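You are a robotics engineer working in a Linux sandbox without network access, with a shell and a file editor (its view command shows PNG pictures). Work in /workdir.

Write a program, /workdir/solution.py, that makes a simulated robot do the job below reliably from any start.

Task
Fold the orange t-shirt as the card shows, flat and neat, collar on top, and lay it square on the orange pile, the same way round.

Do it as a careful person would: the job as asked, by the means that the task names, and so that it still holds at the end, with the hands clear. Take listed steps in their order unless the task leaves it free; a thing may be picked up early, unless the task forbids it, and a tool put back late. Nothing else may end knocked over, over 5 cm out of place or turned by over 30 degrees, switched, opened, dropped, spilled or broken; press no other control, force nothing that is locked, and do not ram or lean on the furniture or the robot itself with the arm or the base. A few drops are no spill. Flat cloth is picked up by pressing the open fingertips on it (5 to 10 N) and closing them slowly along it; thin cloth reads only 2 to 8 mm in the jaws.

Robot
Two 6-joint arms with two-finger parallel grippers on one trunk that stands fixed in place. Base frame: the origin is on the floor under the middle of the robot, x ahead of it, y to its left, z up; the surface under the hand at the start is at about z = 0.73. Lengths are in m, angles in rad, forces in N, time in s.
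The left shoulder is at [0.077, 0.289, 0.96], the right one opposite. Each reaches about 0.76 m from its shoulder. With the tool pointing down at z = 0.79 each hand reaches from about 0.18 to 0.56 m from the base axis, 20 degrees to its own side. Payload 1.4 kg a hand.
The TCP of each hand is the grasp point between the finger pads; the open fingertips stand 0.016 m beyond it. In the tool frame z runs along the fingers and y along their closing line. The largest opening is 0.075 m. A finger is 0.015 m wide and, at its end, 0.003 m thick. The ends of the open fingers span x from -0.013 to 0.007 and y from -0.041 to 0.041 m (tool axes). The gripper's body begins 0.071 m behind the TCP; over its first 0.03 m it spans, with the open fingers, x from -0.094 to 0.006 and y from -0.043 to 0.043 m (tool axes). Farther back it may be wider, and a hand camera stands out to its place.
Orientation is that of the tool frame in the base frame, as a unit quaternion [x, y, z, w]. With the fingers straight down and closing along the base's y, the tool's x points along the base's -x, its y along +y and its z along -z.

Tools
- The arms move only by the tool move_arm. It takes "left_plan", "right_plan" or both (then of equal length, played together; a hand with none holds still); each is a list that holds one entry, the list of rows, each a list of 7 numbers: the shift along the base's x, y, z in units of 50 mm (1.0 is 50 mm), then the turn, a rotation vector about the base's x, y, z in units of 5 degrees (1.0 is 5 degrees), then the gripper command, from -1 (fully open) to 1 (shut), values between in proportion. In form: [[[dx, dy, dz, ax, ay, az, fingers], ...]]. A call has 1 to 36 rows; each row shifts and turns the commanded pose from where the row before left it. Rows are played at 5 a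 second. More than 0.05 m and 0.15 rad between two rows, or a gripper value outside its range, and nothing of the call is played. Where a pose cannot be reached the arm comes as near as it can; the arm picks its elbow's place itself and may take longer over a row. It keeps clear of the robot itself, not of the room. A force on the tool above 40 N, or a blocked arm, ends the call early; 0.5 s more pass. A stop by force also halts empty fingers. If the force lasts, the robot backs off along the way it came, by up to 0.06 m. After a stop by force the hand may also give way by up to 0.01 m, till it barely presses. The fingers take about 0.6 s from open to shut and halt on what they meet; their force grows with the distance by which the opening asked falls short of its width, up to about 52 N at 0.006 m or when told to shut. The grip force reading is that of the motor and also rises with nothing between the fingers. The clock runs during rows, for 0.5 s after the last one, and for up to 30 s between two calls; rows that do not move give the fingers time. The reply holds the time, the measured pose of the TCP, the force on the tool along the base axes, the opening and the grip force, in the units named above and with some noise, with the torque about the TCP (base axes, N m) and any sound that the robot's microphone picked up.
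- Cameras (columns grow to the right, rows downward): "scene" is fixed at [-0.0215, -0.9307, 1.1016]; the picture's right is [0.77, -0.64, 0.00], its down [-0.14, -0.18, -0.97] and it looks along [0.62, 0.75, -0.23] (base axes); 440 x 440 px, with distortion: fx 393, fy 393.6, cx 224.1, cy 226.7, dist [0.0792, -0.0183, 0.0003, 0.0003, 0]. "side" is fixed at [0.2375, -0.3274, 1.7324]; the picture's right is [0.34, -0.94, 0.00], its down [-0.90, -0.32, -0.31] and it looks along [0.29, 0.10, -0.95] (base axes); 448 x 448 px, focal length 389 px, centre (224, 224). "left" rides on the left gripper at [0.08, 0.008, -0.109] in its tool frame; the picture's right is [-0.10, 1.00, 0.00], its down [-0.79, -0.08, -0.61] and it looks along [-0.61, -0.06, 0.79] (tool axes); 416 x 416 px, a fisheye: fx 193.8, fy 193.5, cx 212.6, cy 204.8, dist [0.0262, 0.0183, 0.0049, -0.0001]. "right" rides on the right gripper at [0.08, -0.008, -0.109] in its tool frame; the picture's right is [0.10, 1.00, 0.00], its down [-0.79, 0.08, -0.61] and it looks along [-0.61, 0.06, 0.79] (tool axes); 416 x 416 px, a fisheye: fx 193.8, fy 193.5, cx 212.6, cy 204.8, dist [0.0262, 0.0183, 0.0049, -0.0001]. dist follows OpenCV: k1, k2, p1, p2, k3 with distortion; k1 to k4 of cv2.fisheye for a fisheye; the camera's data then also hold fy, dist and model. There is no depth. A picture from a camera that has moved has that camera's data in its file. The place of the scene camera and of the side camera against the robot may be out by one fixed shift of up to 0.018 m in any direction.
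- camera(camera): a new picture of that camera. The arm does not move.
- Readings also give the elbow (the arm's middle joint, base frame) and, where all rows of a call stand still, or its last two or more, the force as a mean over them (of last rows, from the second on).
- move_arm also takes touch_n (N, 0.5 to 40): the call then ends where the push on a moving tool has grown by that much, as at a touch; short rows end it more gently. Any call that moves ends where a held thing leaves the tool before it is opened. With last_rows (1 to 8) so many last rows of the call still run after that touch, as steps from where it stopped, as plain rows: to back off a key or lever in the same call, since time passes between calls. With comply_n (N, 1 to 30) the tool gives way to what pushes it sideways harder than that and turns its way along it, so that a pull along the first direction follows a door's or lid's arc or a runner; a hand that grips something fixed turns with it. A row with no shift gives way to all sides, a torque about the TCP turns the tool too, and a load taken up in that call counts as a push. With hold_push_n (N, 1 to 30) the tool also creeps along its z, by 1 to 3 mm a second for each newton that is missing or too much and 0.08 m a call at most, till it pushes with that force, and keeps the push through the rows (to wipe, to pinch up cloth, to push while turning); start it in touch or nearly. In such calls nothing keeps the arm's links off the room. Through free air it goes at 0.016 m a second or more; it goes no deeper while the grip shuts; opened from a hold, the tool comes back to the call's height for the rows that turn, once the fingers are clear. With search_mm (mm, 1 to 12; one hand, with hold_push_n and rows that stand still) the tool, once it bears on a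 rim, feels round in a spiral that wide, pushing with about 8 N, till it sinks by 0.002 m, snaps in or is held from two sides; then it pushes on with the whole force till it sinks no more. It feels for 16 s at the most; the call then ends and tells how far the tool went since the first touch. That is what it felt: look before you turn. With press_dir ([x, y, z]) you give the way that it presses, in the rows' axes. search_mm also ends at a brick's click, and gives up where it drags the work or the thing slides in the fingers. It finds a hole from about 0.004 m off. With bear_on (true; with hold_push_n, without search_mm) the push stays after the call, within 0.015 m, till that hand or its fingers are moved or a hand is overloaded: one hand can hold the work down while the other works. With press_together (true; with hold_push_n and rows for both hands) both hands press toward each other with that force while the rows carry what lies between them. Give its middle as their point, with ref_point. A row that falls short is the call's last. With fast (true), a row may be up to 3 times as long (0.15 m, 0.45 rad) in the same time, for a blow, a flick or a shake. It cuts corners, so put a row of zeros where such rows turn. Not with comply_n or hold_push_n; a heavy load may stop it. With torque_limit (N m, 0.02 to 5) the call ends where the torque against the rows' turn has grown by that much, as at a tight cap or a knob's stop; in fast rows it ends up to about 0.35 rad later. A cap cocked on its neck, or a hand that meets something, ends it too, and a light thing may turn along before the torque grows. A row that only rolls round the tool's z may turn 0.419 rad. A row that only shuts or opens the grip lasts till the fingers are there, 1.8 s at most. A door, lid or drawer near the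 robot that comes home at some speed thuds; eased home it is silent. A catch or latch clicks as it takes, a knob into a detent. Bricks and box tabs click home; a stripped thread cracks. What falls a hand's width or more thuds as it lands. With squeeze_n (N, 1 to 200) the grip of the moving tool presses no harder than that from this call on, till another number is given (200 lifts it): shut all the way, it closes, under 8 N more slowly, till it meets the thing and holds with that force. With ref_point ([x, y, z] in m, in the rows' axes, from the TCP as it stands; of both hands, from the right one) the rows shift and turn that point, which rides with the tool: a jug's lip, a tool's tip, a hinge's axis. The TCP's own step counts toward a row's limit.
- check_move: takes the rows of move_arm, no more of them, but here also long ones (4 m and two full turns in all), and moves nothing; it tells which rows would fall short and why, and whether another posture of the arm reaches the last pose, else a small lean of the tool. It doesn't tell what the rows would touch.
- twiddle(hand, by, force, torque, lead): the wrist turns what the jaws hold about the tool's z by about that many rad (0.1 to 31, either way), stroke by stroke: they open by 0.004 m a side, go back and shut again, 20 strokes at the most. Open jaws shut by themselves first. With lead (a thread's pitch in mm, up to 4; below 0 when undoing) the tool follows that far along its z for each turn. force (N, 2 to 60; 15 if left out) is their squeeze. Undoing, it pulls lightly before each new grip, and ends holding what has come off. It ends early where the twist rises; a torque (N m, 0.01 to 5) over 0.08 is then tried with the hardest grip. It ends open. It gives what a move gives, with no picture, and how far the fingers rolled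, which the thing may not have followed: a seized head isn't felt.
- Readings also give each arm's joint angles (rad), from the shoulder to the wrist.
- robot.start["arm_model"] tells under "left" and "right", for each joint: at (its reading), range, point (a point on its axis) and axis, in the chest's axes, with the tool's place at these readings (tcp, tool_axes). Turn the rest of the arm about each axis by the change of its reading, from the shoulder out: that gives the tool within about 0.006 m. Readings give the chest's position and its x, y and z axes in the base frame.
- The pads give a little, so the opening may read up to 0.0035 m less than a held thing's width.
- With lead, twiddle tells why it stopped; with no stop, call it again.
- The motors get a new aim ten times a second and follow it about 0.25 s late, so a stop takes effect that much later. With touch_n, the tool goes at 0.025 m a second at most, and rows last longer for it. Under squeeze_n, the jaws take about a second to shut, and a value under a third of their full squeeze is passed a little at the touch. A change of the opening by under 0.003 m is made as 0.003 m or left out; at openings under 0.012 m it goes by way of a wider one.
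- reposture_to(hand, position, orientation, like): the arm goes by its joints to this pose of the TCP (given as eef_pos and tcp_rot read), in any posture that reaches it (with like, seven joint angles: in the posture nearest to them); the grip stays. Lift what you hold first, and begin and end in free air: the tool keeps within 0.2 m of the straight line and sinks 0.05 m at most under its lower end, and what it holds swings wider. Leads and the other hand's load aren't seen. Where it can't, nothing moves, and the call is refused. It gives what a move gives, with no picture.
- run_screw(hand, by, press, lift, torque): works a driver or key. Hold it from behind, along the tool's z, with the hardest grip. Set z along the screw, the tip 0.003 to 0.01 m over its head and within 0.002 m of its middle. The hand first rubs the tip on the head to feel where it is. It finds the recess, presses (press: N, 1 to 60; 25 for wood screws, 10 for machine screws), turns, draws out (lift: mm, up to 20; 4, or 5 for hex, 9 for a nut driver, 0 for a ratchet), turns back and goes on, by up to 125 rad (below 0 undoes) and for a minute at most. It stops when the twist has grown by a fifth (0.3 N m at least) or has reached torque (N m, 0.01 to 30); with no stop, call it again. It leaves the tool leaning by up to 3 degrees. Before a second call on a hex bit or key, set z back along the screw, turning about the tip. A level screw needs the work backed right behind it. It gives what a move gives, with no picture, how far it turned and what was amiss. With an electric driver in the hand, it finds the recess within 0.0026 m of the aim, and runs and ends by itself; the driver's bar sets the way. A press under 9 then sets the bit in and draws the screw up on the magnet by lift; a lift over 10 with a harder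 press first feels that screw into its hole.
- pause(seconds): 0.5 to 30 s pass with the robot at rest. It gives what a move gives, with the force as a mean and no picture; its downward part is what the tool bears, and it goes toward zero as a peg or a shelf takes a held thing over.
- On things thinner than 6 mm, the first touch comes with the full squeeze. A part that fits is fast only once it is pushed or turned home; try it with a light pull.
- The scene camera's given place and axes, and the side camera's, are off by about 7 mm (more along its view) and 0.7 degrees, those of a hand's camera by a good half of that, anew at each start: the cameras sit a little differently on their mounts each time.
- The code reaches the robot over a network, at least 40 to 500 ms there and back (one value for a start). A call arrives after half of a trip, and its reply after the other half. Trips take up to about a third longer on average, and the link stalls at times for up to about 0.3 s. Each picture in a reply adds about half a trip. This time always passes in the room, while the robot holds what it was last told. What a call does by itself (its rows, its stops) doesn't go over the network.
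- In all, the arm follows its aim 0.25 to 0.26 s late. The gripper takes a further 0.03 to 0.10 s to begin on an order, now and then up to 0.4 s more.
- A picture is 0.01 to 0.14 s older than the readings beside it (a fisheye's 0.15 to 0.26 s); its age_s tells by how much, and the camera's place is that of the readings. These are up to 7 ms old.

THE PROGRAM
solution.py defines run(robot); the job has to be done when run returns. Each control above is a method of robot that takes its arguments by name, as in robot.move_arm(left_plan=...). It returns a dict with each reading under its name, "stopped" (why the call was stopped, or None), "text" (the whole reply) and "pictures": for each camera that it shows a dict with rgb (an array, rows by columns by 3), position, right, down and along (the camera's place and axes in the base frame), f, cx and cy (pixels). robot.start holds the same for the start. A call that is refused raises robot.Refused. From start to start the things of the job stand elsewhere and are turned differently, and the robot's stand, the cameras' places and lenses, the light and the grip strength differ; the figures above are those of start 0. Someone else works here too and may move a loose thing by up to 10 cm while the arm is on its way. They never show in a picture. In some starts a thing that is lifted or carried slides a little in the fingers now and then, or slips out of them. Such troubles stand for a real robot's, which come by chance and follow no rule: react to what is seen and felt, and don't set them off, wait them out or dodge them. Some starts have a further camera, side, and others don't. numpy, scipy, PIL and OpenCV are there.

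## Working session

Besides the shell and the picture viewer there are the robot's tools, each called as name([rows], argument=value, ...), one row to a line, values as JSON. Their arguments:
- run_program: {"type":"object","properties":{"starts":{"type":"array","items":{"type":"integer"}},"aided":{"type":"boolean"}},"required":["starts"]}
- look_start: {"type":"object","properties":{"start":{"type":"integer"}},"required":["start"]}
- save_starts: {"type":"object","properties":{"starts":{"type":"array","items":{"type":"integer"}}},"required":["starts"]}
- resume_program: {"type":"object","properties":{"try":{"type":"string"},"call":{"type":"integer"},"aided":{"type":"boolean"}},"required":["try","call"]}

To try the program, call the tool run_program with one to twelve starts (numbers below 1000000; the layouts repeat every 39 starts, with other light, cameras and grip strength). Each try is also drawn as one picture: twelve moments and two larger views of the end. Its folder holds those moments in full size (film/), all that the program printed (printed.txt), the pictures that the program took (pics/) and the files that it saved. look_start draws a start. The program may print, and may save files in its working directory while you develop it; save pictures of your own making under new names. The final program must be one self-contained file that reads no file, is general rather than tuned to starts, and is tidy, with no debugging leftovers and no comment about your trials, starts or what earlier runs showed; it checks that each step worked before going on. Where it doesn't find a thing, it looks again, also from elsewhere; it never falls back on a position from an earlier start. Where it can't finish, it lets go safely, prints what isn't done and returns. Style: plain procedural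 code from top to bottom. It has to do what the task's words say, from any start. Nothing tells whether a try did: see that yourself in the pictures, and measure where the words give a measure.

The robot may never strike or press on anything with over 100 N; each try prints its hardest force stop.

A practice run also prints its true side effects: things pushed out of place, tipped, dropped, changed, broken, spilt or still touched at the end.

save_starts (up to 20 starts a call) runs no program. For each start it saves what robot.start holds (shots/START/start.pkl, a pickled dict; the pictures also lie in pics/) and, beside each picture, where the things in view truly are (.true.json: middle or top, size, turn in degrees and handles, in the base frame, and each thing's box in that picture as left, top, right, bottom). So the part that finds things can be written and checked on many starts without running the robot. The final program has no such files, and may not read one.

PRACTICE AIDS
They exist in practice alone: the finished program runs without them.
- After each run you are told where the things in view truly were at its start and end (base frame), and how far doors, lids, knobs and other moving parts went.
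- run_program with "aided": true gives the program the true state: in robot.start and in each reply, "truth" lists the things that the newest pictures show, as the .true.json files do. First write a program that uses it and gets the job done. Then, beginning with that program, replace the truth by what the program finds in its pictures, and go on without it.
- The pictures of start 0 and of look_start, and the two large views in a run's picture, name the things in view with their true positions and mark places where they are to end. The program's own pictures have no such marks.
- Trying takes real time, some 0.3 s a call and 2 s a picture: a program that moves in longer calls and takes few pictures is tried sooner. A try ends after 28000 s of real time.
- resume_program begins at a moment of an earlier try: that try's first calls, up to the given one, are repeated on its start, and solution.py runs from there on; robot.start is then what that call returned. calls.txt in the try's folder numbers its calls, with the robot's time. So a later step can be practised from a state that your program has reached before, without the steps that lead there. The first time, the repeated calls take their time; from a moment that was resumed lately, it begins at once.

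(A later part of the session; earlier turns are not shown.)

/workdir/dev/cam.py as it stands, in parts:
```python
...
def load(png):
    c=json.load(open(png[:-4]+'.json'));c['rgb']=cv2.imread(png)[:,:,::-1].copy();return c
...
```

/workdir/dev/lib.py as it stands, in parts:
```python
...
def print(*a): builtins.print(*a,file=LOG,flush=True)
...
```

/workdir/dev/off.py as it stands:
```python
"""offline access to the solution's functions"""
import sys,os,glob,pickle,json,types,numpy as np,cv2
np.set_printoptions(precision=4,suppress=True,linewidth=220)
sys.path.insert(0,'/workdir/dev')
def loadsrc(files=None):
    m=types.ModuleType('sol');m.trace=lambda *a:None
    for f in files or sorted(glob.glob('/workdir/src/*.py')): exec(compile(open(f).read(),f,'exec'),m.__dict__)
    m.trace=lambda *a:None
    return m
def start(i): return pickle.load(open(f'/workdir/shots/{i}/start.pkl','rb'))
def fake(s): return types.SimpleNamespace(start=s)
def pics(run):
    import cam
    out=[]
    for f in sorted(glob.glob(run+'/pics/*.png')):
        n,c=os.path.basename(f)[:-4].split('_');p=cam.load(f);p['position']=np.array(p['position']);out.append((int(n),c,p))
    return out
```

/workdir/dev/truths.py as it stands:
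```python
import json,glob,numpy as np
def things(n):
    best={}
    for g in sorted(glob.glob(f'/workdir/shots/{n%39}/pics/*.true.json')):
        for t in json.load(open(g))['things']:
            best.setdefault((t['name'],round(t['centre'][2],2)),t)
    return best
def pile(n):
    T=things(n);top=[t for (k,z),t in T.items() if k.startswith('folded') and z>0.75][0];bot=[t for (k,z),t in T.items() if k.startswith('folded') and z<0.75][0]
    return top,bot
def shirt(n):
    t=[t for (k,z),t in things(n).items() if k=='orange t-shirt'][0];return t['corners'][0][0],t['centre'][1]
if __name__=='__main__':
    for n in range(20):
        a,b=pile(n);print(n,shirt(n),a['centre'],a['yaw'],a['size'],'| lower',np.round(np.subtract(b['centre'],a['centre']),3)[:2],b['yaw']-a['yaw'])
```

View /workdir/runs/011_start3/film.png

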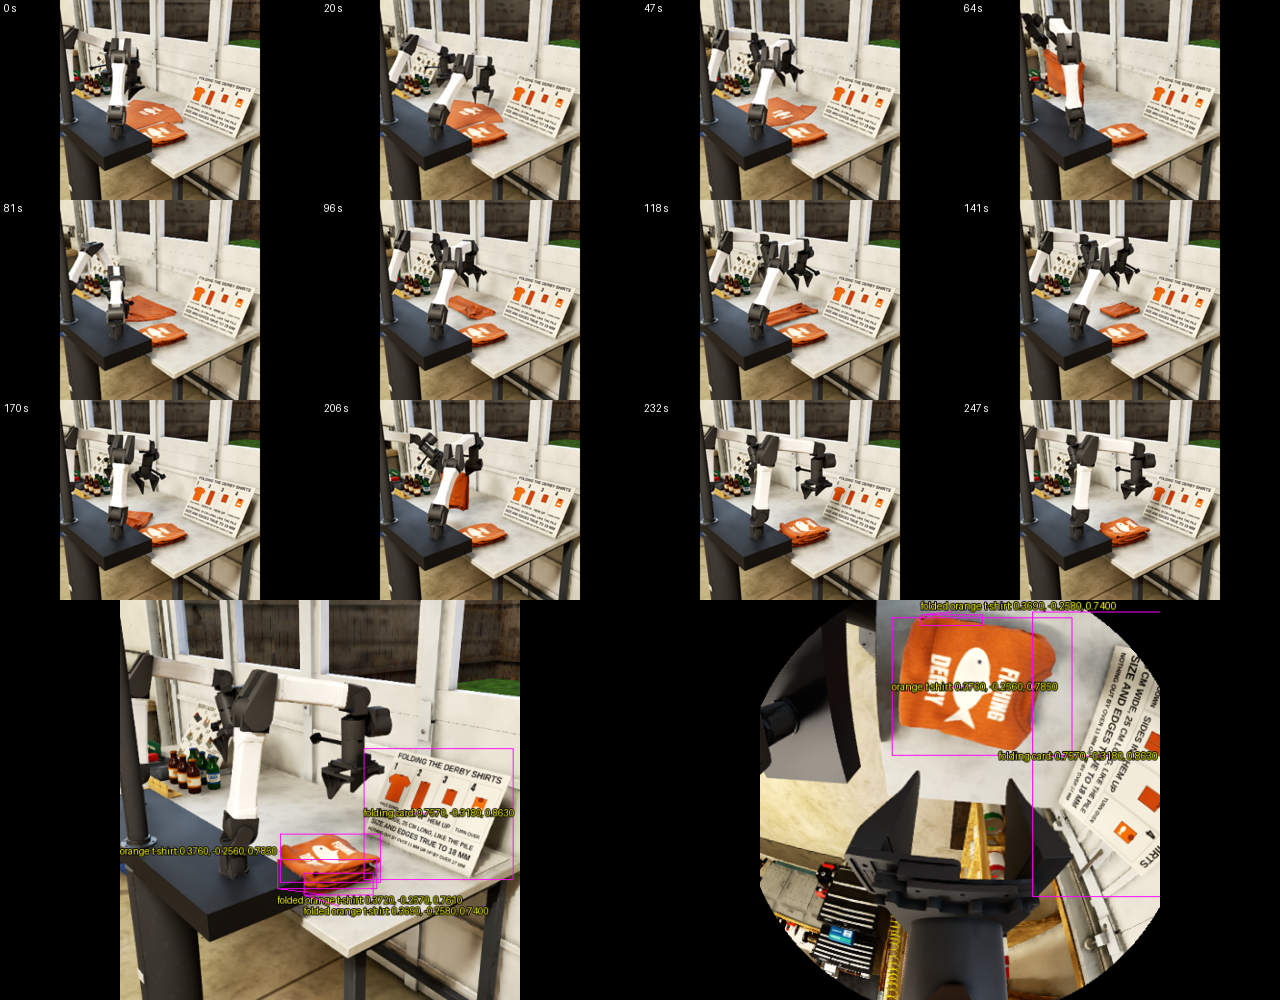

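```bash
cd /workdir; python3 - <<'E'
import json,glob
f=sorted(glob.glob('shots/3/pics/*scene*true*'))[0]
for t in json.load(open(f)) if isinstance(json.load(open(f)),list) else json.load(open(f))['things']:
    if 'shirt' in t['name']: print(t)
E
python3 dev/truths.py; cat dev/mock.py; cat dev/build.sh; grep -h SHIFT runs/011_*/log.txt; grep -h -A0 'truth' runs/011_start8/log.txt | tail -2; nproc
```

```text
{'name': 'orange t-shirt', 'centre': [0.484, 0.1, 0.732], 'corners': [[0.224, -0.082, 0.733], [0.611, -0.175, 0.733], [0.611, 0.374, 0.733], [0.224, 0.282, 0.732]], 'top_z': 0.737, 'own_corners': [[0.224, 0.282, 0.732], [0.224, -0.082, 0.733], [0.611, -0.175, 0.733], [0.611, 0.374, 0.733]], 'lies_open': 1.0, 'neck': [0.708, 0.1, 0.732], 'box': [102, 219, 271, 286]}
{'name': 'folded orange t-shirt', 'centre': [0.372, -0.257, 0.761], 'size': [0.215, 0.244, 0.021], 'yaw': -95.0, 'tilt': 0, 'foot_top_z': [0.751, 0.771], 'box': [173, 271, 282, 317]}
{'name': 'folded orange t-shirt', 'centre': [0.369, -0.258, 0.74], 'size': [0.215, 0.244, 0.021], 'yaw': -98.0, 'tilt': 0, 'foot_top_z': [0.728, 0.752], 'box': [202, 300, 278, 324]}
0 (0.224, -0.05) [0.345, -0.417, 0.761] -88.0 [0.215, 0.244, 0.021] | lower [-0.003  0.004] -3.0
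1 (0.174, -0.05) [0.351, -0.454, 0.761] -69.0 [0.215, 0.244, 0.021] | lower [-0.002  0.006] -2.0
2 (0.174, 0.05) [0.327, -0.324, 0.761] -83.0 [0.215, 0.244, 0.021] | lower [0.001 0.007] -3.0
3 (0.224, 0.1) [0.372, -0.257, 0.761] -95.0 [0.215, 0.244, 0.021] | lower [-0.003 -0.001] -3.0
4 (0.174, 0.0) [0.333, -0.378, 0.761] -105.0 [0.215, 0.244, 0.021] | lower [-0.002  0.001] -2.0
5 (0.174, 0.05) [0.33, -0.358, 0.761] -81.0 [0.215, 0.244, 0.021] | lower [0.    0.009] -2.0
6 (0.174, 0.0) [0.336, -0.402, 0.761] -99.0 [0.215, 0.244, 0.021] | lower [-0.002 -0.003] -3.0
7 (0.174, 0.05) [0.369, -0.349, 0.761] -91.0 [0.215, 0.244, 0.021] | lower [-0.003  0.002] -2.0
8 (0.224, 0.05) [0.394, -0.347, 0.761] -75.0 [0.215, 0.244, 0.021] | lower [-0.001  0.009] -3.0
9 (0.174, 0.0) [0.391, -0.419, 0.761] -77.0 [0.215, 0.244, 0.021] | lower [0.   0.01] -3.0
10 (0.224, -0.1) [0.381, -0.475, 0.761] -82.0 [0.215, 0.244, 0.021] | lower [0.    0.009] -3.0
11 (0.224, 0.1) [0.449, -0.318, 0.761] -78.0 [0.215, 0.244, 0.021] | lower [-0.001  0.009] -3.0
12 (0.174, 0.0) [0.317, -0.372, 0.761] -89.0 [0.215, 0.244, 0.021] | lower [-0.003  0.003] -2.0
13 (0.174, 0.05) [0.383, -0.364, 0.761] -76.0 [0.215, 0.244, 0.021] | lower [-0.001  0.009] -2.0
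14 (0.174, 0.0) [0.33, -0.386, 0.761] -75.0 [0.215, 0.244, 0.021] | lower [-0.001  0.009] -2.0
15 (0.174, 0.0) [0.317, -0.371, 0.761] -85.0 [0.215, 0.244, 0.021] | lower [0.    0.006] -3.0
16 (0.224, -0.05) [0.37, -0.428, 0.761] -91.0 [0.215, 0.244, 0.021] | lower [-0.003  0.002] -2.0
17 (0.174, -0.05) [0.316, -0.436, 0.761] -91.0 [0.215, 0.244, 0.021] | lower [-0.003  0.003] -2.0
18 (0.174, -0.05) [0.317, -0.431, 0.761] -88.0 [0.215, 0.244, 0.021] | lower [-0.002  0.004] -2.0
19 (0.174, 0.0) [0.347, -0.402, 0.761] -91.0 [0.215, 0.244, 0.021] | lower [-0.002  0.003] -2.0
"""dry run of solution.py on an ideal robot: prints the room to limits for each call"""
import sys;sys.path.insert(0,'/workdir/dev')
from off import *
from scipy.spatial.transform import Rotation as Rot
class Mock:
    class Refused(Exception): pass
    def __init__(s,m,n):
        s.m=m;s.start=start(n);s.r=dict(s.start);s.aim={h:(np.array(s.r[h+'_eef_pos']),Rot.from_quat(s.r[h+'_tcp_rot']).as_matrix()) for h in m.HANDS};s.n=0
    def move_arm(s,**k):
        m=s.m;s.r=dict(s.r,stopped=None,text='');out=[]
        for h in m.HANDS:
            if h+'_plan' not in k: continue
            rows=k[h+'_plan'][0];p,R=s.aim[h];rm=9;cz=9;pl=9
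            for r in rows:
                assert np.linalg.norm(r[:3])<=1 and np.linalg.norm(r[3:6])*5<=8.59
                p=p+np.array(r[:3])*.05;R=m.turn(np.radians(r[3:6])*5)@R;rm=min(rm,m.chain(h,p,R)[2])
                c=p+R@[0.08,0,-0.109];cz=min(cz,c[2])
                if c[2]<0.91: pl=min(pl,c[0])
            s.aim[h]=p,R;s.r[h+'_eef_pos']=p;s.r[h+'_tcp_rot']=Rot.from_matrix(R).as_quat();s.r[h+'_finger_force']=50;s.r[h+'_grip_width']=max(0.003,(1-rows[-1][6])/2*.075)
            if rm<0.005 or cz<0.765 or pl<0.19: out.append('%s to %s room %.3f camz %.3f camx %.3f'%(h,m.S.goal[h][0],rm,cz,pl))
        s.r['time']+=0.2*len(rows)+0.8;s.n+=1;assert len(rows)<=36
        if out: print('  call',s.n,*out)
        return s.r
    def camera(s,camera): return s.start
    def pause(s,seconds): s.r['time']+=seconds;return s.r
def dry(n,frame=None):
    os.makedirs('/tmp/dry_start%d'%n,exist_ok=True);os.chdir('/tmp/dry_start%d'%n)
    m=types.ModuleType('sol');exec(compile(open('/workdir/solution.py').read(),'solution.py','exec'),m.__dict__)
    t=json.load(open(glob.glob('/workdir/shots/%d/pics/*scene.true.json'%(n%39))[0]))['things'];t=[x for x in t if x['name']=='orange t-shirt'][0]
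    fr=np.array([t['neck'][0]-0.484,t['neck'][1],0]);m.survey=lambda:(fr,[]);m.save=lambda *a:0;m.DRY=True;import truths;tp=truths.pile(n)[0];m.DRYPILE=np.r_[tp['centre'][:2],np.radians(tp['yaw']+90)];m.trace=lambda *a:0;m.take=lambda *a:[]
    r=Mock(m,n%39);print('start',n,fr);m.run(r);print('  time %.0f calls %d'%(r.r['time'],r.n))
if __name__=='__main__':
    for n in sys.argv[1:]: dry(int(n))
#!/bin/bash
# usage: build.sh experiment.py
cd /workdir; cat src/*.py dev/harness.py dev/$1 > solution.py; python3 -c "import ast;ast.parse(open('/workdir/solution.py').read())"
SHIFT 0.0 free 0.18811772192085646 half 0.08657146359929813 off -0.0036326497708480884
SHIFT 0.0 free 0.20192622964683352 half 0.08597882907145357 off -0.0022372979851826426
SHIFT 0.025000000000000022 free 0.20824748864272843 half 0.0787366357672261 off -0.0020452591161811695
SHIFT 0.0 free 0.20527962812646897 half 0.08114171565355041 off -0.00041099240204612924
SHIFT 0.0 free 0.18948706863996612 half 0.0825655646800435 off -0.0002679655473717636
SHIFT 0.0 free 0.2058302507666363 half 0.08309561793487585 off -0.00014350569973966252
SHIFT 0.0 free 0.1842588325975557 half 0.08672412730494888 off -0.00010967481468408726
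SHIFT 0.0 free 0.18596087003417305 half 0.08132919251959309 off -0.0019833172258403196
SHIFT 0.0 free 0.19821662597081083 half 0.08333677560561226 off -0.0011875753271972105
SHIFT 0.0 free 0.20060734093373822 half 0.0830480768744621 off -0.0021754035202194563
SHIFT 0.0 free 0.19406724083019466 half 0.08066479139159481 off -0.00026641892257345517
SHIFT 0.0 free 0.2167966294851816 half 0.07860201485363942 off 0.0029550354825027625
--
   truth [[0.456, -0.254, 0.775], [0.493, -0.378, 0.781], [0.457, -0.291, 0.795], [0.444, -0.341, 0.785]] neck [0.524, -0.331, 0.757] top 0.813 open 0.27 {}
2
```

```bash
cd /workdir; python3 - <<'E'
import cv2,glob,numpy as np
ims=[]
for s in (9,12,14,8,15,19,0,10,3,11,1,16):
    im=cv2.imread(glob.glob(f'runs/011_start{s}/v*_sides.jpg')[0])[150:350,40:460]
    im=cv2.resize(im,None,fx=1.45,fy=1.45,interpolation=cv2.INTER_CUBIC);cv2.putText(im,f'{s}',(5,20),0,.6,(255,0,0),2);ims.append(im)
cv2.imwrite('/tmp/s.png',np.vstack([np.hstack(ims[i:i+3]) for i in range(0,12,3)]))
ims=[]
for s in (9,12,14,8,15,19,0,10,3,11,1,16):
    for n in('sides','packet'):
        im=cv2.imread(glob.glob(f'runs/011_start{s}/v*_{n}_scene.jpg')[0])[200:330,60:290]
        im=cv2.resize(im,None,fx=2,fy=2,interpolation=cv2.INTER_CUBIC);cv2.putText(im,f'{s}',(5,20),0,.6,(255,0,0),2);ims.append(im)
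cv2.imwrite('/tmp/s2.png',np.vstack([np.hstack(ims[i:i+4]) for i in range(0,24,4)]))
E
for s in 9 12 14 8 15 19 0 10 3 11 1 16; do echo "== $s"; grep -E '^(edges|strip|foldA)' runs/011_start$s/log.txt | cut -c1-200;  grep -E 'truth' runs/011_start$s/log.txt | sed -n '4p;6p;8p' | cut -c1-170; done
```

```text
== 9
foldA [0.04   0.0981 0.42   0.1047] sideB [ 0.02   -0.1816  0.26   -0.1764] hem [ 0.0313 -0.16    0.0236  0.08  ] tip [ 0.376  -0.2604]
edges [0.04   0.0912 0.44   0.1047] [ 0.04   -0.1024  0.44   -0.0977]
strip [0.02   0.0972 0.44   0.1044] [ 0.02   -0.0952  0.44   -0.1034] [ 0.0083 -0.08    0.002   0.08  ] [ 0.482  -0.03    0.4751  0.03  ]
   truth [[0.524, 0.327, 0.75], [0.592, 0.342, 0.739], [0.502, -0.048, 0.736], [0.582, -0.032, 0.755]] neck [0.58, -0.128, 0.732] top 0.76 open 0.52 {}
   truth [[0.524, 0.051, 0.757], [0.708, 0.015, 0.748], [0.626, -0.078, 0.736], [0.635, 0.013, 0.749]] neck [0.722, -0.02, 0.732] top 0.793 open 0.28 {}
   truth [[0.343, -0.02, 0.872], [0.408, -0.16, 0.848], [0.39, -0.036, 0.846], [0.394, -0.091, 0.877]] neck [0.415, -0.061, 0.796] top 1.069 open 0.1 {}
== 12
foldA [0.04   0.1114 0.42   0.1037] sideB [ 0.02   -0.1845  0.26   -0.1836] hem [ 0.0157 -0.16    0.0188  0.08  ] tip [ 0.3763 -0.2753]
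edges [0.04   0.1025 0.44   0.098 ] [ 0.04   -0.1018  0.44   -0.1014]
strip [0.02   0.0923 0.44   0.0977] [ 0.02   -0.1002  0.44   -0.1018] [ 0.0035 -0.08    0.0037  0.08  ] [ 0.4789 -0.03    0.4792  0.03  ]
   truth [[0.543, 0.338, 0.748], [0.606, 0.339, 0.738], [0.511, -0.044, 0.736], [0.573, -0.027, 0.753]] neck [0.567, -0.13, 0.732] top 0.763 open 0.52 {}
   truth [[0.726, -0.034, 0.734], [0.724, 0.024, 0.739], [0.634, -0.073, 0.736], [0.616, -0.009, 0.756]] neck [0.717, -0.012, 0.732] top 0.769 open 0.26 {}
   truth [[0.361, -0.026, 0.821], [0.398, -0.098, 0.822], [0.378, -0.004, 0.896], [0.382, -0.069, 0.907]] neck [0.391, -0.046, 0.804] top 1.044 open 0.08 {}
== 14
foldA [0.04   0.1037 0.42   0.1038] sideB [ 0.02   -0.1832  0.26   -0.1784] hem [ 0.0144 -0.16    0.0169  0.08  ] tip [ 0.3782 -0.2685]
edges [0.04   0.1006 0.44   0.1015] [ 0.04   -0.1012  0.44   -0.1009]
strip [0.02   0.1015 0.44   0.1019] [ 0.02   -0.0966  0.44   -0.1021] [ 0.0103 -0.08    0.0124  0.08  ] [ 0.4829 -0.03    0.4845  0.03  ]
   truth [[0.496, 0.333, 0.74], [0.594, 0.339, 0.738], [0.508, -0.05, 0.739], [0.569, 0.009, 0.752]] neck [0.57, -0.13, 0.732] top 0.769 open 0.53 {}
   truth [[0.707, -0.039, 0.739], [0.712, 0.028, 0.755], [0.638, -0.067, 0.737], [0.583, -0.003, 0.757]] neck [0.717, -0.002, 0.732] top 0.785 open 0.27 {}
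   truth [[0.353, -0.002, 0.832], [0.424, -0.104, 0.823], [0.389, 0.006, 0.882], [0.398, -0.063, 0.927]] neck [0.418, -0.045, 0.796] top 1.053 open 0.08 {}
== 8
foldA [0.04   0.1049 0.42   0.1001] sideB [ 0.02   -0.1818  0.26   -0.1786] hem [ 0.0095 -0.16    0.0139  0.08  ] tip [ 0.3771 -0.2717]
edges [0.04   0.1063 0.44   0.096 ] [ 0.04   -0.1083  0.44   -0.0975]
strip [0.02   0.099  0.44   0.1021] [ 0.02   -0.0879  0.44   -0.1024] [ 0.0011 -0.08    0.0036  0.08  ] [ 0.472  -0.03    0.4792  0.03  ]
   truth [[0.511, 0.395, 0.741], [0.598, 0.392, 0.741], [0.502, 0.017, 0.735], [0.565, 0.039, 0.755]] neck [0.572, -0.074, 0.732] top 0.779 open 0.53 {}
   truth [[0.687, 0.001, 0.766], [0.652, 0.076, 0.773], [0.621, -0.027, 0.735], [0.607, 0.035, 0.755]] neck [0.714, 0.039, 0.732] top 0.783 open 0.26 {}
   truth [[0.342, 0.001, 0.823], [0.415, -0.088, 0.81], [0.379, 0.01, 0.878], [0.398, -0.052, 0.884]] neck [0.417, -0.047, 0.801] top 1.047 open 0.08 {}
== 15
foldA [0.04   0.1051 0.42   0.1032] sideB [ 0.02   -0.1825  0.26   -0.1805] hem [ 0.0127 -0.16    0.017   0.08  ] tip [ 0.3792 -0.27  ]
edges [0.04   0.105  0.44   0.1016] [ 0.04   -0.1078  0.44   -0.1002]
strip [0.02   0.1009 0.44   0.1043] [ 0.02   -0.1007  0.44   -0.1034] [ 0.0012 -0.08    0.0051  0.08  ] [ 0.4747 -0.03    0.4767  0.03  ]
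   truth [[0.516, 0.342, 0.741], [0.606, 0.339, 0.738], [0.511, -0.047, 0.737], [0.571, -0.004, 0.748]] neck [0.57, -0.126, 0.732] top 0.773 open 0.53 {}
   truth [[0.707, -0.061, 0.744], [0.714, 0.02, 0.748], [0.643, -0.073, 0.735], [0.597, -0.008, 0.747]] neck [0.721, -0.013, 0.732] top 0.773 open 0.28 {}
   truth [[0.335, -0.008, 0.839], [0.401, -0.139, 0.818], [0.374, -0.026, 0.852], [0.387, -0.068, 0.919]] neck [0.395, -0.049, 0.797] top 1.047 open 0.09 {}
== 19
foldA [0.04   0.1056 0.42   0.1047] sideB [ 0.02   -0.1842  0.26   -0.1797] hem [ 0.0082 -0.16    0.0159  0.08  ] tip [ 0.3745 -0.2764]
edges [0.04   0.0966 0.44   0.1033] [ 0.04   -0.101   0.44   -0.0993]
strip [0.02   0.0982 0.44   0.1043] [ 0.02   -0.0699  0.44   -0.104 ] [ 0.0045 -0.08    0.0057  0.08  ] [ 0.4814 -0.03    0.4841  0.03  ]
   truth [[0.539, 0.345, 0.749], [0.589, 0.34, 0.739], [0.509, -0.042, 0.739], [0.565, -0.004, 0.764]] neck [0.561, -0.124, 0.732] top 0.772 open 0.52 {}
   truth [[0.704, 0.004, 0.734], [0.724, 0.021, 0.746], [0.646, -0.057, 0.736], [0.616, -0.002, 0.748]] neck [0.722, 0.001, 0.732] top 0.771 open 0.26 {}
   truth [[0.374, -0.026, 0.826], [0.419, -0.117, 0.808], [0.405, -0.014, 0.842], [0.4, -0.051, 0.879]] neck [0.417, -0.033, 0.785] top 1.044 open 0.09 {}
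== 0
foldA [0.04   0.1032 0.42   0.1036] sideB [ 0.02   -0.182   0.26   -0.1802] hem [ 0.0105 -0.16    0.0178  0.08  ] tip [ 0.3733 -0.2715]
edges [0.04   0.0998 0.44   0.0968] [ 0.04   -0.1007  0.44   -0.1017]
strip [0.02   0.0987 0.44   0.0956] [ 0.02   -0.1002  0.44   -0.0989] [ 0.0013 -0.08    0.0086  0.08  ] [ 0.4818 -0.03    0.4842  0.03  ]
   truth [[0.533, 0.29, 0.749], [0.596, 0.287, 0.737], [0.504, -0.095, 0.739], [0.566, -0.072, 0.756]] neck [0.559, -0.181, 0.741] top 0.769 open 0.52 {}
   truth [[0.719, -0.069, 0.738], [0.725, -0.018, 0.74], [0.636, -0.102, 0.737], [0.613, -0.04, 0.751]] neck [0.717, -0.043, 0.742] top 0.777 open 0.26 {}
   truth [[0.347, -0.003, 0.826], [0.419, -0.119, 0.815], [0.383, 0.005, 0.837], [0.379, -0.04, 0.884]] neck [0.375, 0.002, 0.793] top 1.049 open 0.09 {}
== 10
foldA [0.04   0.0995 0.42   0.1056] sideB [ 0.02   -0.1805  0.26   -0.1798] hem [ 0.0058 -0.16    0.011   0.08  ] tip [ 0.3457 -0.2664]
edges [0.04   0.0924 0.44   0.0983] [ 0.04   -0.1021  0.44   -0.0982]
strip [0.02   0.0954 0.44   0.0987] [ 0.02   -0.0969  0.44   -0.0994] [ 0.0093 -0.08    0.0087  0.08  ] [ 0.4849 -0.03    0.4857  0.03  ]
   truth [[0.536, 0.243, 0.744], [0.602, 0.242, 0.748], [0.513, -0.139, 0.738], [0.606, -0.13, 0.748]] neck [0.572, -0.226, 0.732] top 0.766 open 0.52 {}
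   truth [[0.67, -0.071, 0.763], [0.733, -0.026, 0.739], [0.629, -0.121, 0.735], [0.629, -0.021, 0.741]] neck [0.717, -0.064, 0.732] top 0.772 open 0.26 {}
   truth [[0.35, -0.002, 0.829], [0.426, -0.097, 0.807], [0.378, 0.009, 0.888], [0.429, -0.074, 0.894]] neck [0.404, -0.029, 0.812] top 1.061 open 0.09 {}
== 3
foldA [0.04   0.0985 0.42   0.1066] sideB [ 0.02   -0.182   0.26   -0.1775] hem [ 0.0011 -0.16    0.0001  0.08  ] tip [ 0.3492 -0.2653]
edges [0.04   0.0824 0.44   0.106 ] [ 0.04   -0.104   0.44   -0.0845]
strip [0.02   0.0672 0.44   0.1052] [ 0.02   -0.104   0.44   -0.0965] [ 0.0104 -0.08   -0.      0.08  ] [ 0.486  -0.03    0.4806  0.03  ]
   truth [[0.545, 0.418, 0.744], [0.6, 0.421, 0.738], [0.508, 0.037, 0.737], [0.589, 0.04, 0.762]] neck [0.57, -0.047, 0.732] top 0.765 open 0.5 {}
   truth [[0.72, 0.039, 0.736], [0.725, 0.063, 0.741], [0.65, -0.004, 0.735], [0.647, 0.082, 0.748]] neck [0.73, 0.063, 0.732] top 0.771 open 0.25 {}
   truth [[0.367, 0.102, 0.83], [0.414, 0.036, 0.813], [0.382, 0.134, 0.876], [0.424, 0.047, 0.867]] neck [0.42, 0.085, 0.793] top 1.052 open 0.08 {}
== 11
foldA [0.04   0.1034 0.42   0.1022] sideB [ 0.02   -0.182   0.26   -0.1731] hem [ 0.0022 -0.16    0.0004  0.08  ] tip [ 0.3759 -0.2676]
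edges [0.04   0.1039 0.44   0.0962] [ 0.04   -0.1023  0.44   -0.0994]
strip [0.02   0.1027 0.44   0.101 ] [ 0.02   -0.1011  0.44   -0.0943] [ 0.0018 -0.08    0.0016  0.08  ] [ 0.4822 -0.03    0.4791  0.03  ]
   truth [[0.526, 0.43, 0.744], [0.602, 0.426, 0.748], [0.504, 0.044, 0.738], [0.579, 0.048, 0.756]] neck [0.577, -0.044, 0.732] top 0.763 open 0.52 {}
   truth [[0.736, 0.017, 0.737], [0.734, 0.081, 0.738], [0.643, -0.006, 0.735], [0.635, 0.072, 0.751]] neck [0.725, 0.071, 0.732] top 0.77 open 0.27 {}
   truth [[0.347, 0.063, 0.826], [0.422, -0.057, 0.813], [0.387, 0.059, 0.886], [0.4, -0.013, 0.883]] neck [0.423, -0.001, 0.804] top 1.055 open 0.08 {}
== 1
foldA [0.04   0.0909 0.42   0.1046] sideB [ 0.02   -0.1816  0.26   -0.1802] hem [ 0.0133 -0.16    0.0196  0.08  ] tip [ 0.378  -0.2716]
edges [0.04   0.1016 0.44   0.0972] [ 0.04   -0.0995  0.44   -0.0953]
strip [0.02   0.0865 0.44   0.0984] [ 0.02   -0.1     0.44   -0.0986] [ 0.0012 -0.08    0.0122  0.08  ] [ 0.479  -0.03    0.4835  0.03  ]
   truth [[0.5, 0.29, 0.744], [0.598, 0.292, 0.745], [0.51, -0.083, 0.735], [0.581, -0.084, 0.75]] neck [0.572, -0.171, 0.732] top 0.765 open 0.51 {}
   truth [[0.718, -0.082, 0.735], [0.725, -0.023, 0.735], [0.631, -0.107, 0.735], [0.64, -0.035, 0.744]] neck [0.723, -0.054, 0.732] top 0.77 open 0.26 {}
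   truth [[0.353, -0.014, 0.842], [0.397, -0.104, 0.82], [0.372, 0.014, 0.884], [0.396, -0.057, 0.884]] neck [0.4, -0.03, 0.8] top 1.057 open 0.08 {}
== 16
foldA [0.04   0.1045 0.42   0.1038] sideB [ 0.02   -0.1844  0.26   -0.174 ] hem [ 0.0187 -0.16    0.0178  0.08  ] tip [ 0.379  -0.2602]
edges [0.04   0.0739 0.44   0.092 ] [ 0.04   -0.1025  0.44   -0.1031]
strip [0.02   0.1073 0.44   0.0938] [ 0.02   -0.0616  0.44   -0.096 ] [ 0.0172 -0.08    0.0113  0.08  ] [ 0.483  -0.03    0.4857  0.03  ]
   truth [[0.56, 0.278, 0.741], [0.604, 0.292, 0.747], [0.5, -0.086, 0.736], [0.58, -0.069, 0.762]] neck [0.574, -0.169, 0.739] top 0.774 open 0.46 {}
   truth [[0.675, -0.018, 0.77], [0.692, 0.008, 0.762], [0.645, -0.108, 0.735], [0.634, -0.012, 0.746]] neck [0.724, -0.031, 0.739] top 0.778 open 0.25 {}
   truth [[0.353, -0.024, 0.807], [0.402, -0.1, 0.822], [0.344, 0.013, 0.866], [0.393, -0.059, 0.89]] neck [0.367, -0.012, 0.794] top 1.036 open 0.09 {}
```

View /tmp/s.png

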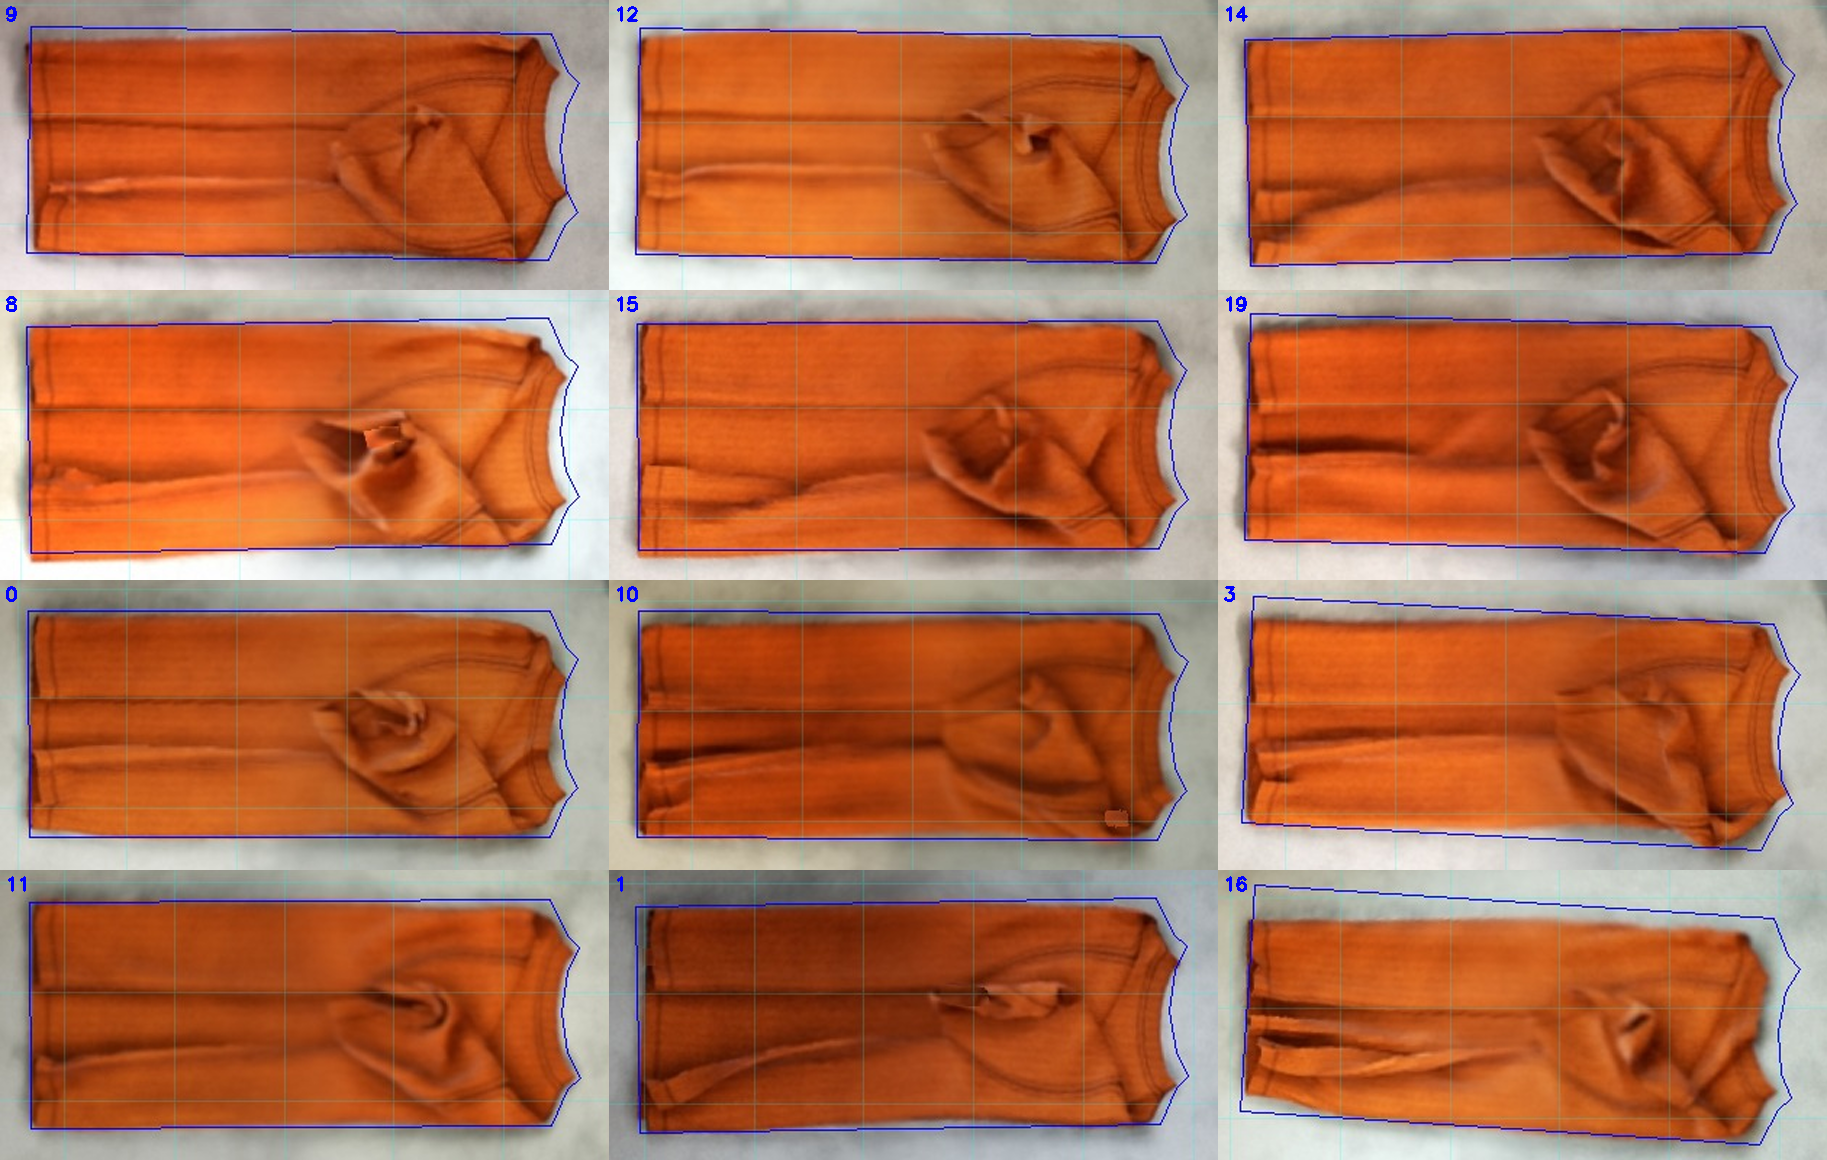

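```bash
cd /workdir; for s in 16 19 0; do echo "== $s"; sed -n '/^foldA/,/^SEE sides/p' runs/011_start$s/log.txt | cut -c1-260; done; for s in 9 12 14 8 15 19 0 10 3 11 1 16; do echo -n "$s: "; grep truth runs/011_start$s/log.txt | tail -2 | head -1 | grep -o 'neck.*open'; done; grep -h 'left the tool' runs/011_*/log.txt | cut -c1-330; sed -n '/^strip/,/^SEE packet/p' runs/011_start9/log.txt | cut -c1-300
```

```text
== 16
foldA [0.04   0.1045 0.42   0.1038] sideB [ 0.02   -0.1844  0.26   -0.174 ] hem [ 0.0187 -0.16    0.0178  0.08  ] tip [ 0.379  -0.2602]
  t=84.0 w=386 l [0.4233 0.268  0.7444] err[-2  0 -2] F[0 0 1] w0.0300 r [ 0.3532 -0.0727  0.7453] err[-2  1 -1] F[0 0 1] w0.0298 
  t=86.0 w=404 l [0.4218 0.2682 0.7286] err[-3  0 -4] F[ 0  0 10] w0.0300 r [ 0.3542 -0.0732  0.7354] err[-1  0  2] F[-1 -1 13] w0.0298 
DOWN [('left', [-3.0, -0.0, -4.0]), ('right', [-1.0, 0.0, 2.0])]
  t=89.4 w=456 l [0.4222 0.2691 0.7286] err[-3  1 -4] F[-1  0 12] w0.0021 r [ 0.3531 -0.0739  0.7353] err[-2 -1  2] F[-2  0 14] w0.0019 
PINCH [('left', [-3.0, 1.0, -4.0], 0.0021, 60.1), ('right', [-2.0, -1.0, 2.0], 0.0019, 60.2)]
  t=91.1 w=475 l [0.4209 0.2704 0.7444] err[-1  1 -2] F[ 2 -1 -2] w0.0021 r [ 0.3526 -0.0759  0.7499] err[-1 -2 -3] F[ 2  2 -2] w0.0019 
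  t=95.1 w=517 l [0.5524 0.2636 0.7603] err[31 -4  1] F[-12   2   2] w0.0020 r [ 0.5996 -0.0789  0.7554] err[-5 -5 -4] F[-2 -1  2] w0.0019 
  t=97.4 w=551 l [0.5564 0.2641 0.8171] err[ 27  -3 -12] F[-3  1 -3] w0.0400 r [ 0.6132 -0.0727  0.8298] err[1 1 1] F[5 2 1] w0.0399 
  t=100.2 w=557 l [0.4998 0.238  0.9713] err[ 0 -1  1] F[ 4 -2  1] w0.0750 r [ 0.4982 -0.1426  0.9703] err[-2 -1  0] F[ 1  1 -1] w0.0749 
SEE sides guess [ 0.5906  0.2988 -1.5791] found [ 0.6097  0.2843 -1.635 ] cover 0.80
== 19
foldA [0.04   0.1056 0.42   0.1047] sideB [ 0.02   -0.1842  0.26   -0.1797] hem [ 0.0082 -0.16    0.0159  0.08  ] tip [ 0.3745 -0.2764]
  t=81.9 w=363 l [0.4136 0.3317 0.7428] err[-2 -2 -3] F[0 1 1] w0.0298 r [ 0.327  -0.0111  0.7448] err[-2  3 -1] F[1 1 2] w0.0300 
  t=83.1 w=372 l [0.4136 0.3342 0.7429] err[-2  0 -3] F[ 1 -1  0] w0.0298 r [ 0.329  -0.0164  0.7437] err[ 0 -2 -2] F[1 2 1] w0.0300 
  t=84.9 w=389 l [0.4165 0.3323 0.7329] err[ 1 -1  0] F[0 0 8] w0.0298 r [ 0.3279 -0.0147  0.7375] err[-1  0  5] F[-2  0 13] w0.0300 
DOWN [('left', [1.0, -1.0, -0.0]), ('right', [-1.0, -0.0, 5.0])]
  t=87.3 w=423 l [0.4169 0.3329 0.7328] err[ 1 -1  0] F[-4 -1 12] w0.0025 r [ 0.3266 -0.0149  0.7376] err[-3  0  5] F[-1 -2 12] w0.0019 
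PINCH [('left', [1.0, -1.0, -0.0], 0.0025, 53.5), ('right', [-3.0, -0.0, 5.0], 0.0019, 53.6)]
  t=88.9 w=445 l [0.4158 0.3323 0.7506] err[-1 -1  0] F[ 0  1 -3] w0.0025 r [ 0.3271 -0.0184  0.7529] err[ 0 -3 -3] F[ 1  0 -2] w0.0017 
  t=92.9 w=513 l [0.5197 0.3327 0.7594] err[5 0 0] F[-7 -1  0] w0.0023 r [ 0.5925 -0.0245  0.754 ] err[-4 -5 -5] F[-7 -4  0] w0.0017 
  t=95.2 w=534 l [0.5144 0.3343 0.826 ] err[-8  1 -3] F[4 0 0] w0.0403 r [ 0.6072 -0.0181  0.8317] err[3 1 3] F[6 3 1] w0.0397 
  t=98.0 w=544 l [0.4967 0.2945 0.9674] err[-3  2 -3] F[ 3 -1 -1] w0.0750 r [ 0.5002 -0.0888  0.9704] err[ 0 -1  0] F[-1  0 -2] w0.0748 
SEE sides guess [ 0.5811  0.3526 -1.5802] found [ 0.579   0.3457 -1.5967] cover 0.92
== 0
foldA [0.04   0.1032 0.42   0.1036] sideB [ 0.02   -0.182   0.26   -0.1802] hem [ 0.0105 -0.16    0.0178  0.08  ] tip [ 0.3733 -0.2715]
  t=79.3 w=344 l [0.4199 0.2759 0.7465] err[-2  0  1] F[1 0 3] w0.0300 r [ 0.3388 -0.0671  0.7456] err[-2  2  0] F[1 0 1] w0.0300 
  t=81.1 w=354 l [0.418  0.2759 0.7317] err[-4  0 -1] F[ 0 -1 11] w0.0300 r [ 0.3389 -0.0696  0.7362] err[-2 -1  3] F[ 0  1 12] w0.0300 
DOWN [('left', [-4.0, -0.0, -1.0]), ('right', [-2.0, -1.0, 3.0])]
  t=88.5 w=444 l [0.4228 0.2761 0.7316] err[ 1  0 -1] F[ 1  1 11] w0.0038 r [ 0.3394 -0.0697  0.7361] err[-1 -1  3] F[-3 -1 13] w0.0022 
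  t=89.7 w=461 l [0.4227 0.276  0.7315] err[ 1  0 -1] F[-2  0 12] w0.0038 r [ 0.3394 -0.0698  0.7361] err[-1 -1  3] F[-3 -2 13] w0.0022 
  t=90.8 w=474 l [0.4227 0.276  0.7315] err[ 1  0 -1] F[-1  1 12] w0.0038 r [ 0.3394 -0.0698  0.7361] err[-1 -1  3] F[-2 -1 14] w0.0022 
PINCH [('left', [1.0, -0.0, -1.0], 0.0038, 7.9), ('right', [-1.0, -1.0, 3.0], 0.0022, 16.2)]
  t=92.9 w=495 l [0.4222 0.2762 0.7481] err[-1  0 -1] F[-1  0 -1] w0.0024 r [ 0.338  -0.0736  0.7508] err[-1 -4 -3] F[ 1  2 -2] w0.0022 
  t=96.9 w=539 l [0.5165 0.2734 0.7575] err[ 5 -3 -2] F[-8  0  2] w0.0022 r [ 0.5972 -0.0753  0.7577] err[-3 -2 -1] F[0 1 2] w0.0022 
  t=98.9 w=559 l [0.5183 0.2767 0.8282] err[-1  1 -1] F[1 0 0] w0.0402 r [ 0.6179 -0.0677  0.8364] err[10  6  7] F[ 0 -1  0] w0.0402 
  t=101.5 w=569 l [0.4976 0.2395 0.9709] err[-2  1  1] F[3 0 0] w0.0751 r [ 0.4964 -0.142   0.9703] err[-4 -1  0] F[-3  0 -2] w0.0751 
SEE sides guess [ 0.585   0.2987 -1.573 ] found [ 0.5762  0.2894 -1.5689] cover 0.90
9: neck [0.52, -0.389, 0.749] top 0.815 open
12: neck [0.417, -0.363, 0.773] top 0.828 open
14: neck [0.454, -0.346, 0.756] top 0.82 open
8: neck [0.523, -0.331, 0.759] top 0.81 open
15: neck [0.445, -0.354, 0.769] top 0.824 open
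19: neck [0.477, -0.414, 0.741] top 0.808 open
0: neck [0.473, -0.374, 0.739] top 0.809 open
10: neck [0.499, -0.423, 0.764] top 0.816 open
3: neck [0.502, -0.271, 0.756] top 0.814 open
11: neck [0.575, -0.303, 0.762] top 0.812 open
1: neck [0.464, -0.403, 0.771] top 0.814 open
16: neck [0.501, -0.391, 0.759] top 0.822 open
  t=198.5 w=1284 l [0.4053 0.0499 0.7364] err[ 0 -4 -2] F[-1  1  3] w0.0235 r [ 0.4935 -0.0881  0.7407] err[0 0 3] F[2 0 3] w0.0227 stopped in row 2 (right hand): the held thing left the tool; the commanded pose is now the measured one
  t=115.6 w=685 l [0.2614 0.0378 0.7352] err[ 7 -3 -1] F[0 0 3] w0.0083 r [ 0.2563 -0.112   0.7383] err[2 8 2] F[ 0 -1  4] w0.0094 stopped in row 4 (right hand): the held thing left the tool; the commanded pose is now the measured one
  t=72.3 w=358 l [0.422  0.3333 0.7345] err[2 1 1] F[ 0 -1  4] w0.0061 r [ 0.3397 -0.0173  0.7378] err[ 0 -1  5] F[0 0 3] w0.0058 stopped in row 4 (left hand): the held thing left the tool; the commanded pose is now the measured one
  t=195.3 w=1255 l [0.4206 0.0558 0.736 ] err[ 2 -3 -2] F[1 1 3] w0.0107 r [ 0.4997 -0.0842  0.7404] err[-1  1  2] F[2 0 2] w0.0107 stopped in row 3 (right hand): the held thing left the tool; the commanded pose is now the measured one
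  t=127.0 w=752 l [0.2543 0.1321 0.7354] err[ 5 -2 -1] F[0 0 2] w0.0067 r [0.2596 0.0026 0.7365] err[4 6 1] F[ 0 -1  3] w0.0103 stopped in row 4 (right hand): the held thing left the tool; the commanded pose is now the measured one
strip [0.02   0.0972 0.44   0.1044] [ 0.02   -0.0952  0.44   -0.1034] [ 0.0083 -0.08    0.002   0.08  ] [ 0.482  -0.03    0.4751  0.03  ]
  t=129.9 w=1366 l [0.2291 0.069  0.7431] err[-8  3 -6] F[0 0 3] w0.0350 r [ 0.2434 -0.0968  0.7467] err[-5 -4 -2] F[0 0 3] w0.0350 
  t=131.0 w=1376 l [0.2352 0.0666 0.7487] err[-1  0  0] F[ 1 -1 -3] w0.0350 r [ 0.2484 -0.0946  0.7476] err[ 0 -1 -1] F[-3 -2  2] w0.0350 
  t=132.7 w=1396 l [0.2387 0.0648 0.7372] err[ 2 -2  1] F[-2  0 12] w0.0350 r [ 0.2443 -0.0965  0.7325] err[-4 -3 -3] F[-1 -2  6] w0.0347 
DOWN [('left', [2.0, -2.0, 1.0]), ('right', [-4.0, -3.0, -3.0])]
  t=140.3 w=1473 l [0.2467 0.0617 0.7373] err[10 -5  1] F[-2  2 12] w0.0076 r [ 0.2449 -0.0953  0.7324] err[-4 -2 -4] F[-1 -3 10] w0.0000 
  t=141.4 w=1485 l [0.2467 0.0617 0.7373] err[10 -5  1] F[-2  2 12] w0.0076 r [ 0.2446 -0.095   0.7324] err[-4 -2 -4] F[-1 -3 10] w0.0000 
  t=142.5 w=1495 l [0.2464 0.0615 0.7373] err[10 -5  1] F[-3  2 11] w0.0076 r [ 0.2447 -0.0949  0.7324] err[-4 -2 -4] F[-2 -3 10] w0.0000 
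PINCH [('left', [10.0, -5.0, 1.0], 0.0076, 6.7), ('right', [-4.0, -2.0, -4.0], 0.0, 39.1)]
  t=144.0 w=1511 l [0.2473 0.061  0.7547] err[ 1  0 -1] F[-1  0 -3] w0.0073 r [ 0.2436 -0.0944  0.7498] err[-1  0 -1] F[ 1  0 -3] w0.0000 
MISSED H
  t=149.1 w=1573 l [0.6607 0.0747 0.7729] err[-2 -3 -5] F[-6  1  1] w0.0046 r [ 0.6644 -0.0842  0.7773] err[-3 -3 -1] F[-4 -2  1] w0.0000 
  t=151.2 w=1595 l [0.674  0.0772 0.8502] err[ 5 -1  2] F[-2  0 -1] w0.0396 r [ 0.6816 -0.0788  0.8579] err[ 8  3 10] F[-2  0  0] w0.0399 
  t=154.3 w=1599 l [0.497  0.1881 0.9719] err[-3  2  2] F[-7  2 -4] w0.0746 r [ 0.4959 -0.1952  0.9702] err[-4 -1  0] F[-4 -1 -3] w0.0749 
SEE packet guess [ 0.4606 -0.0076  0.028 ] found [ 0.4846  0.0311 -0.2563] cover 0.92
```

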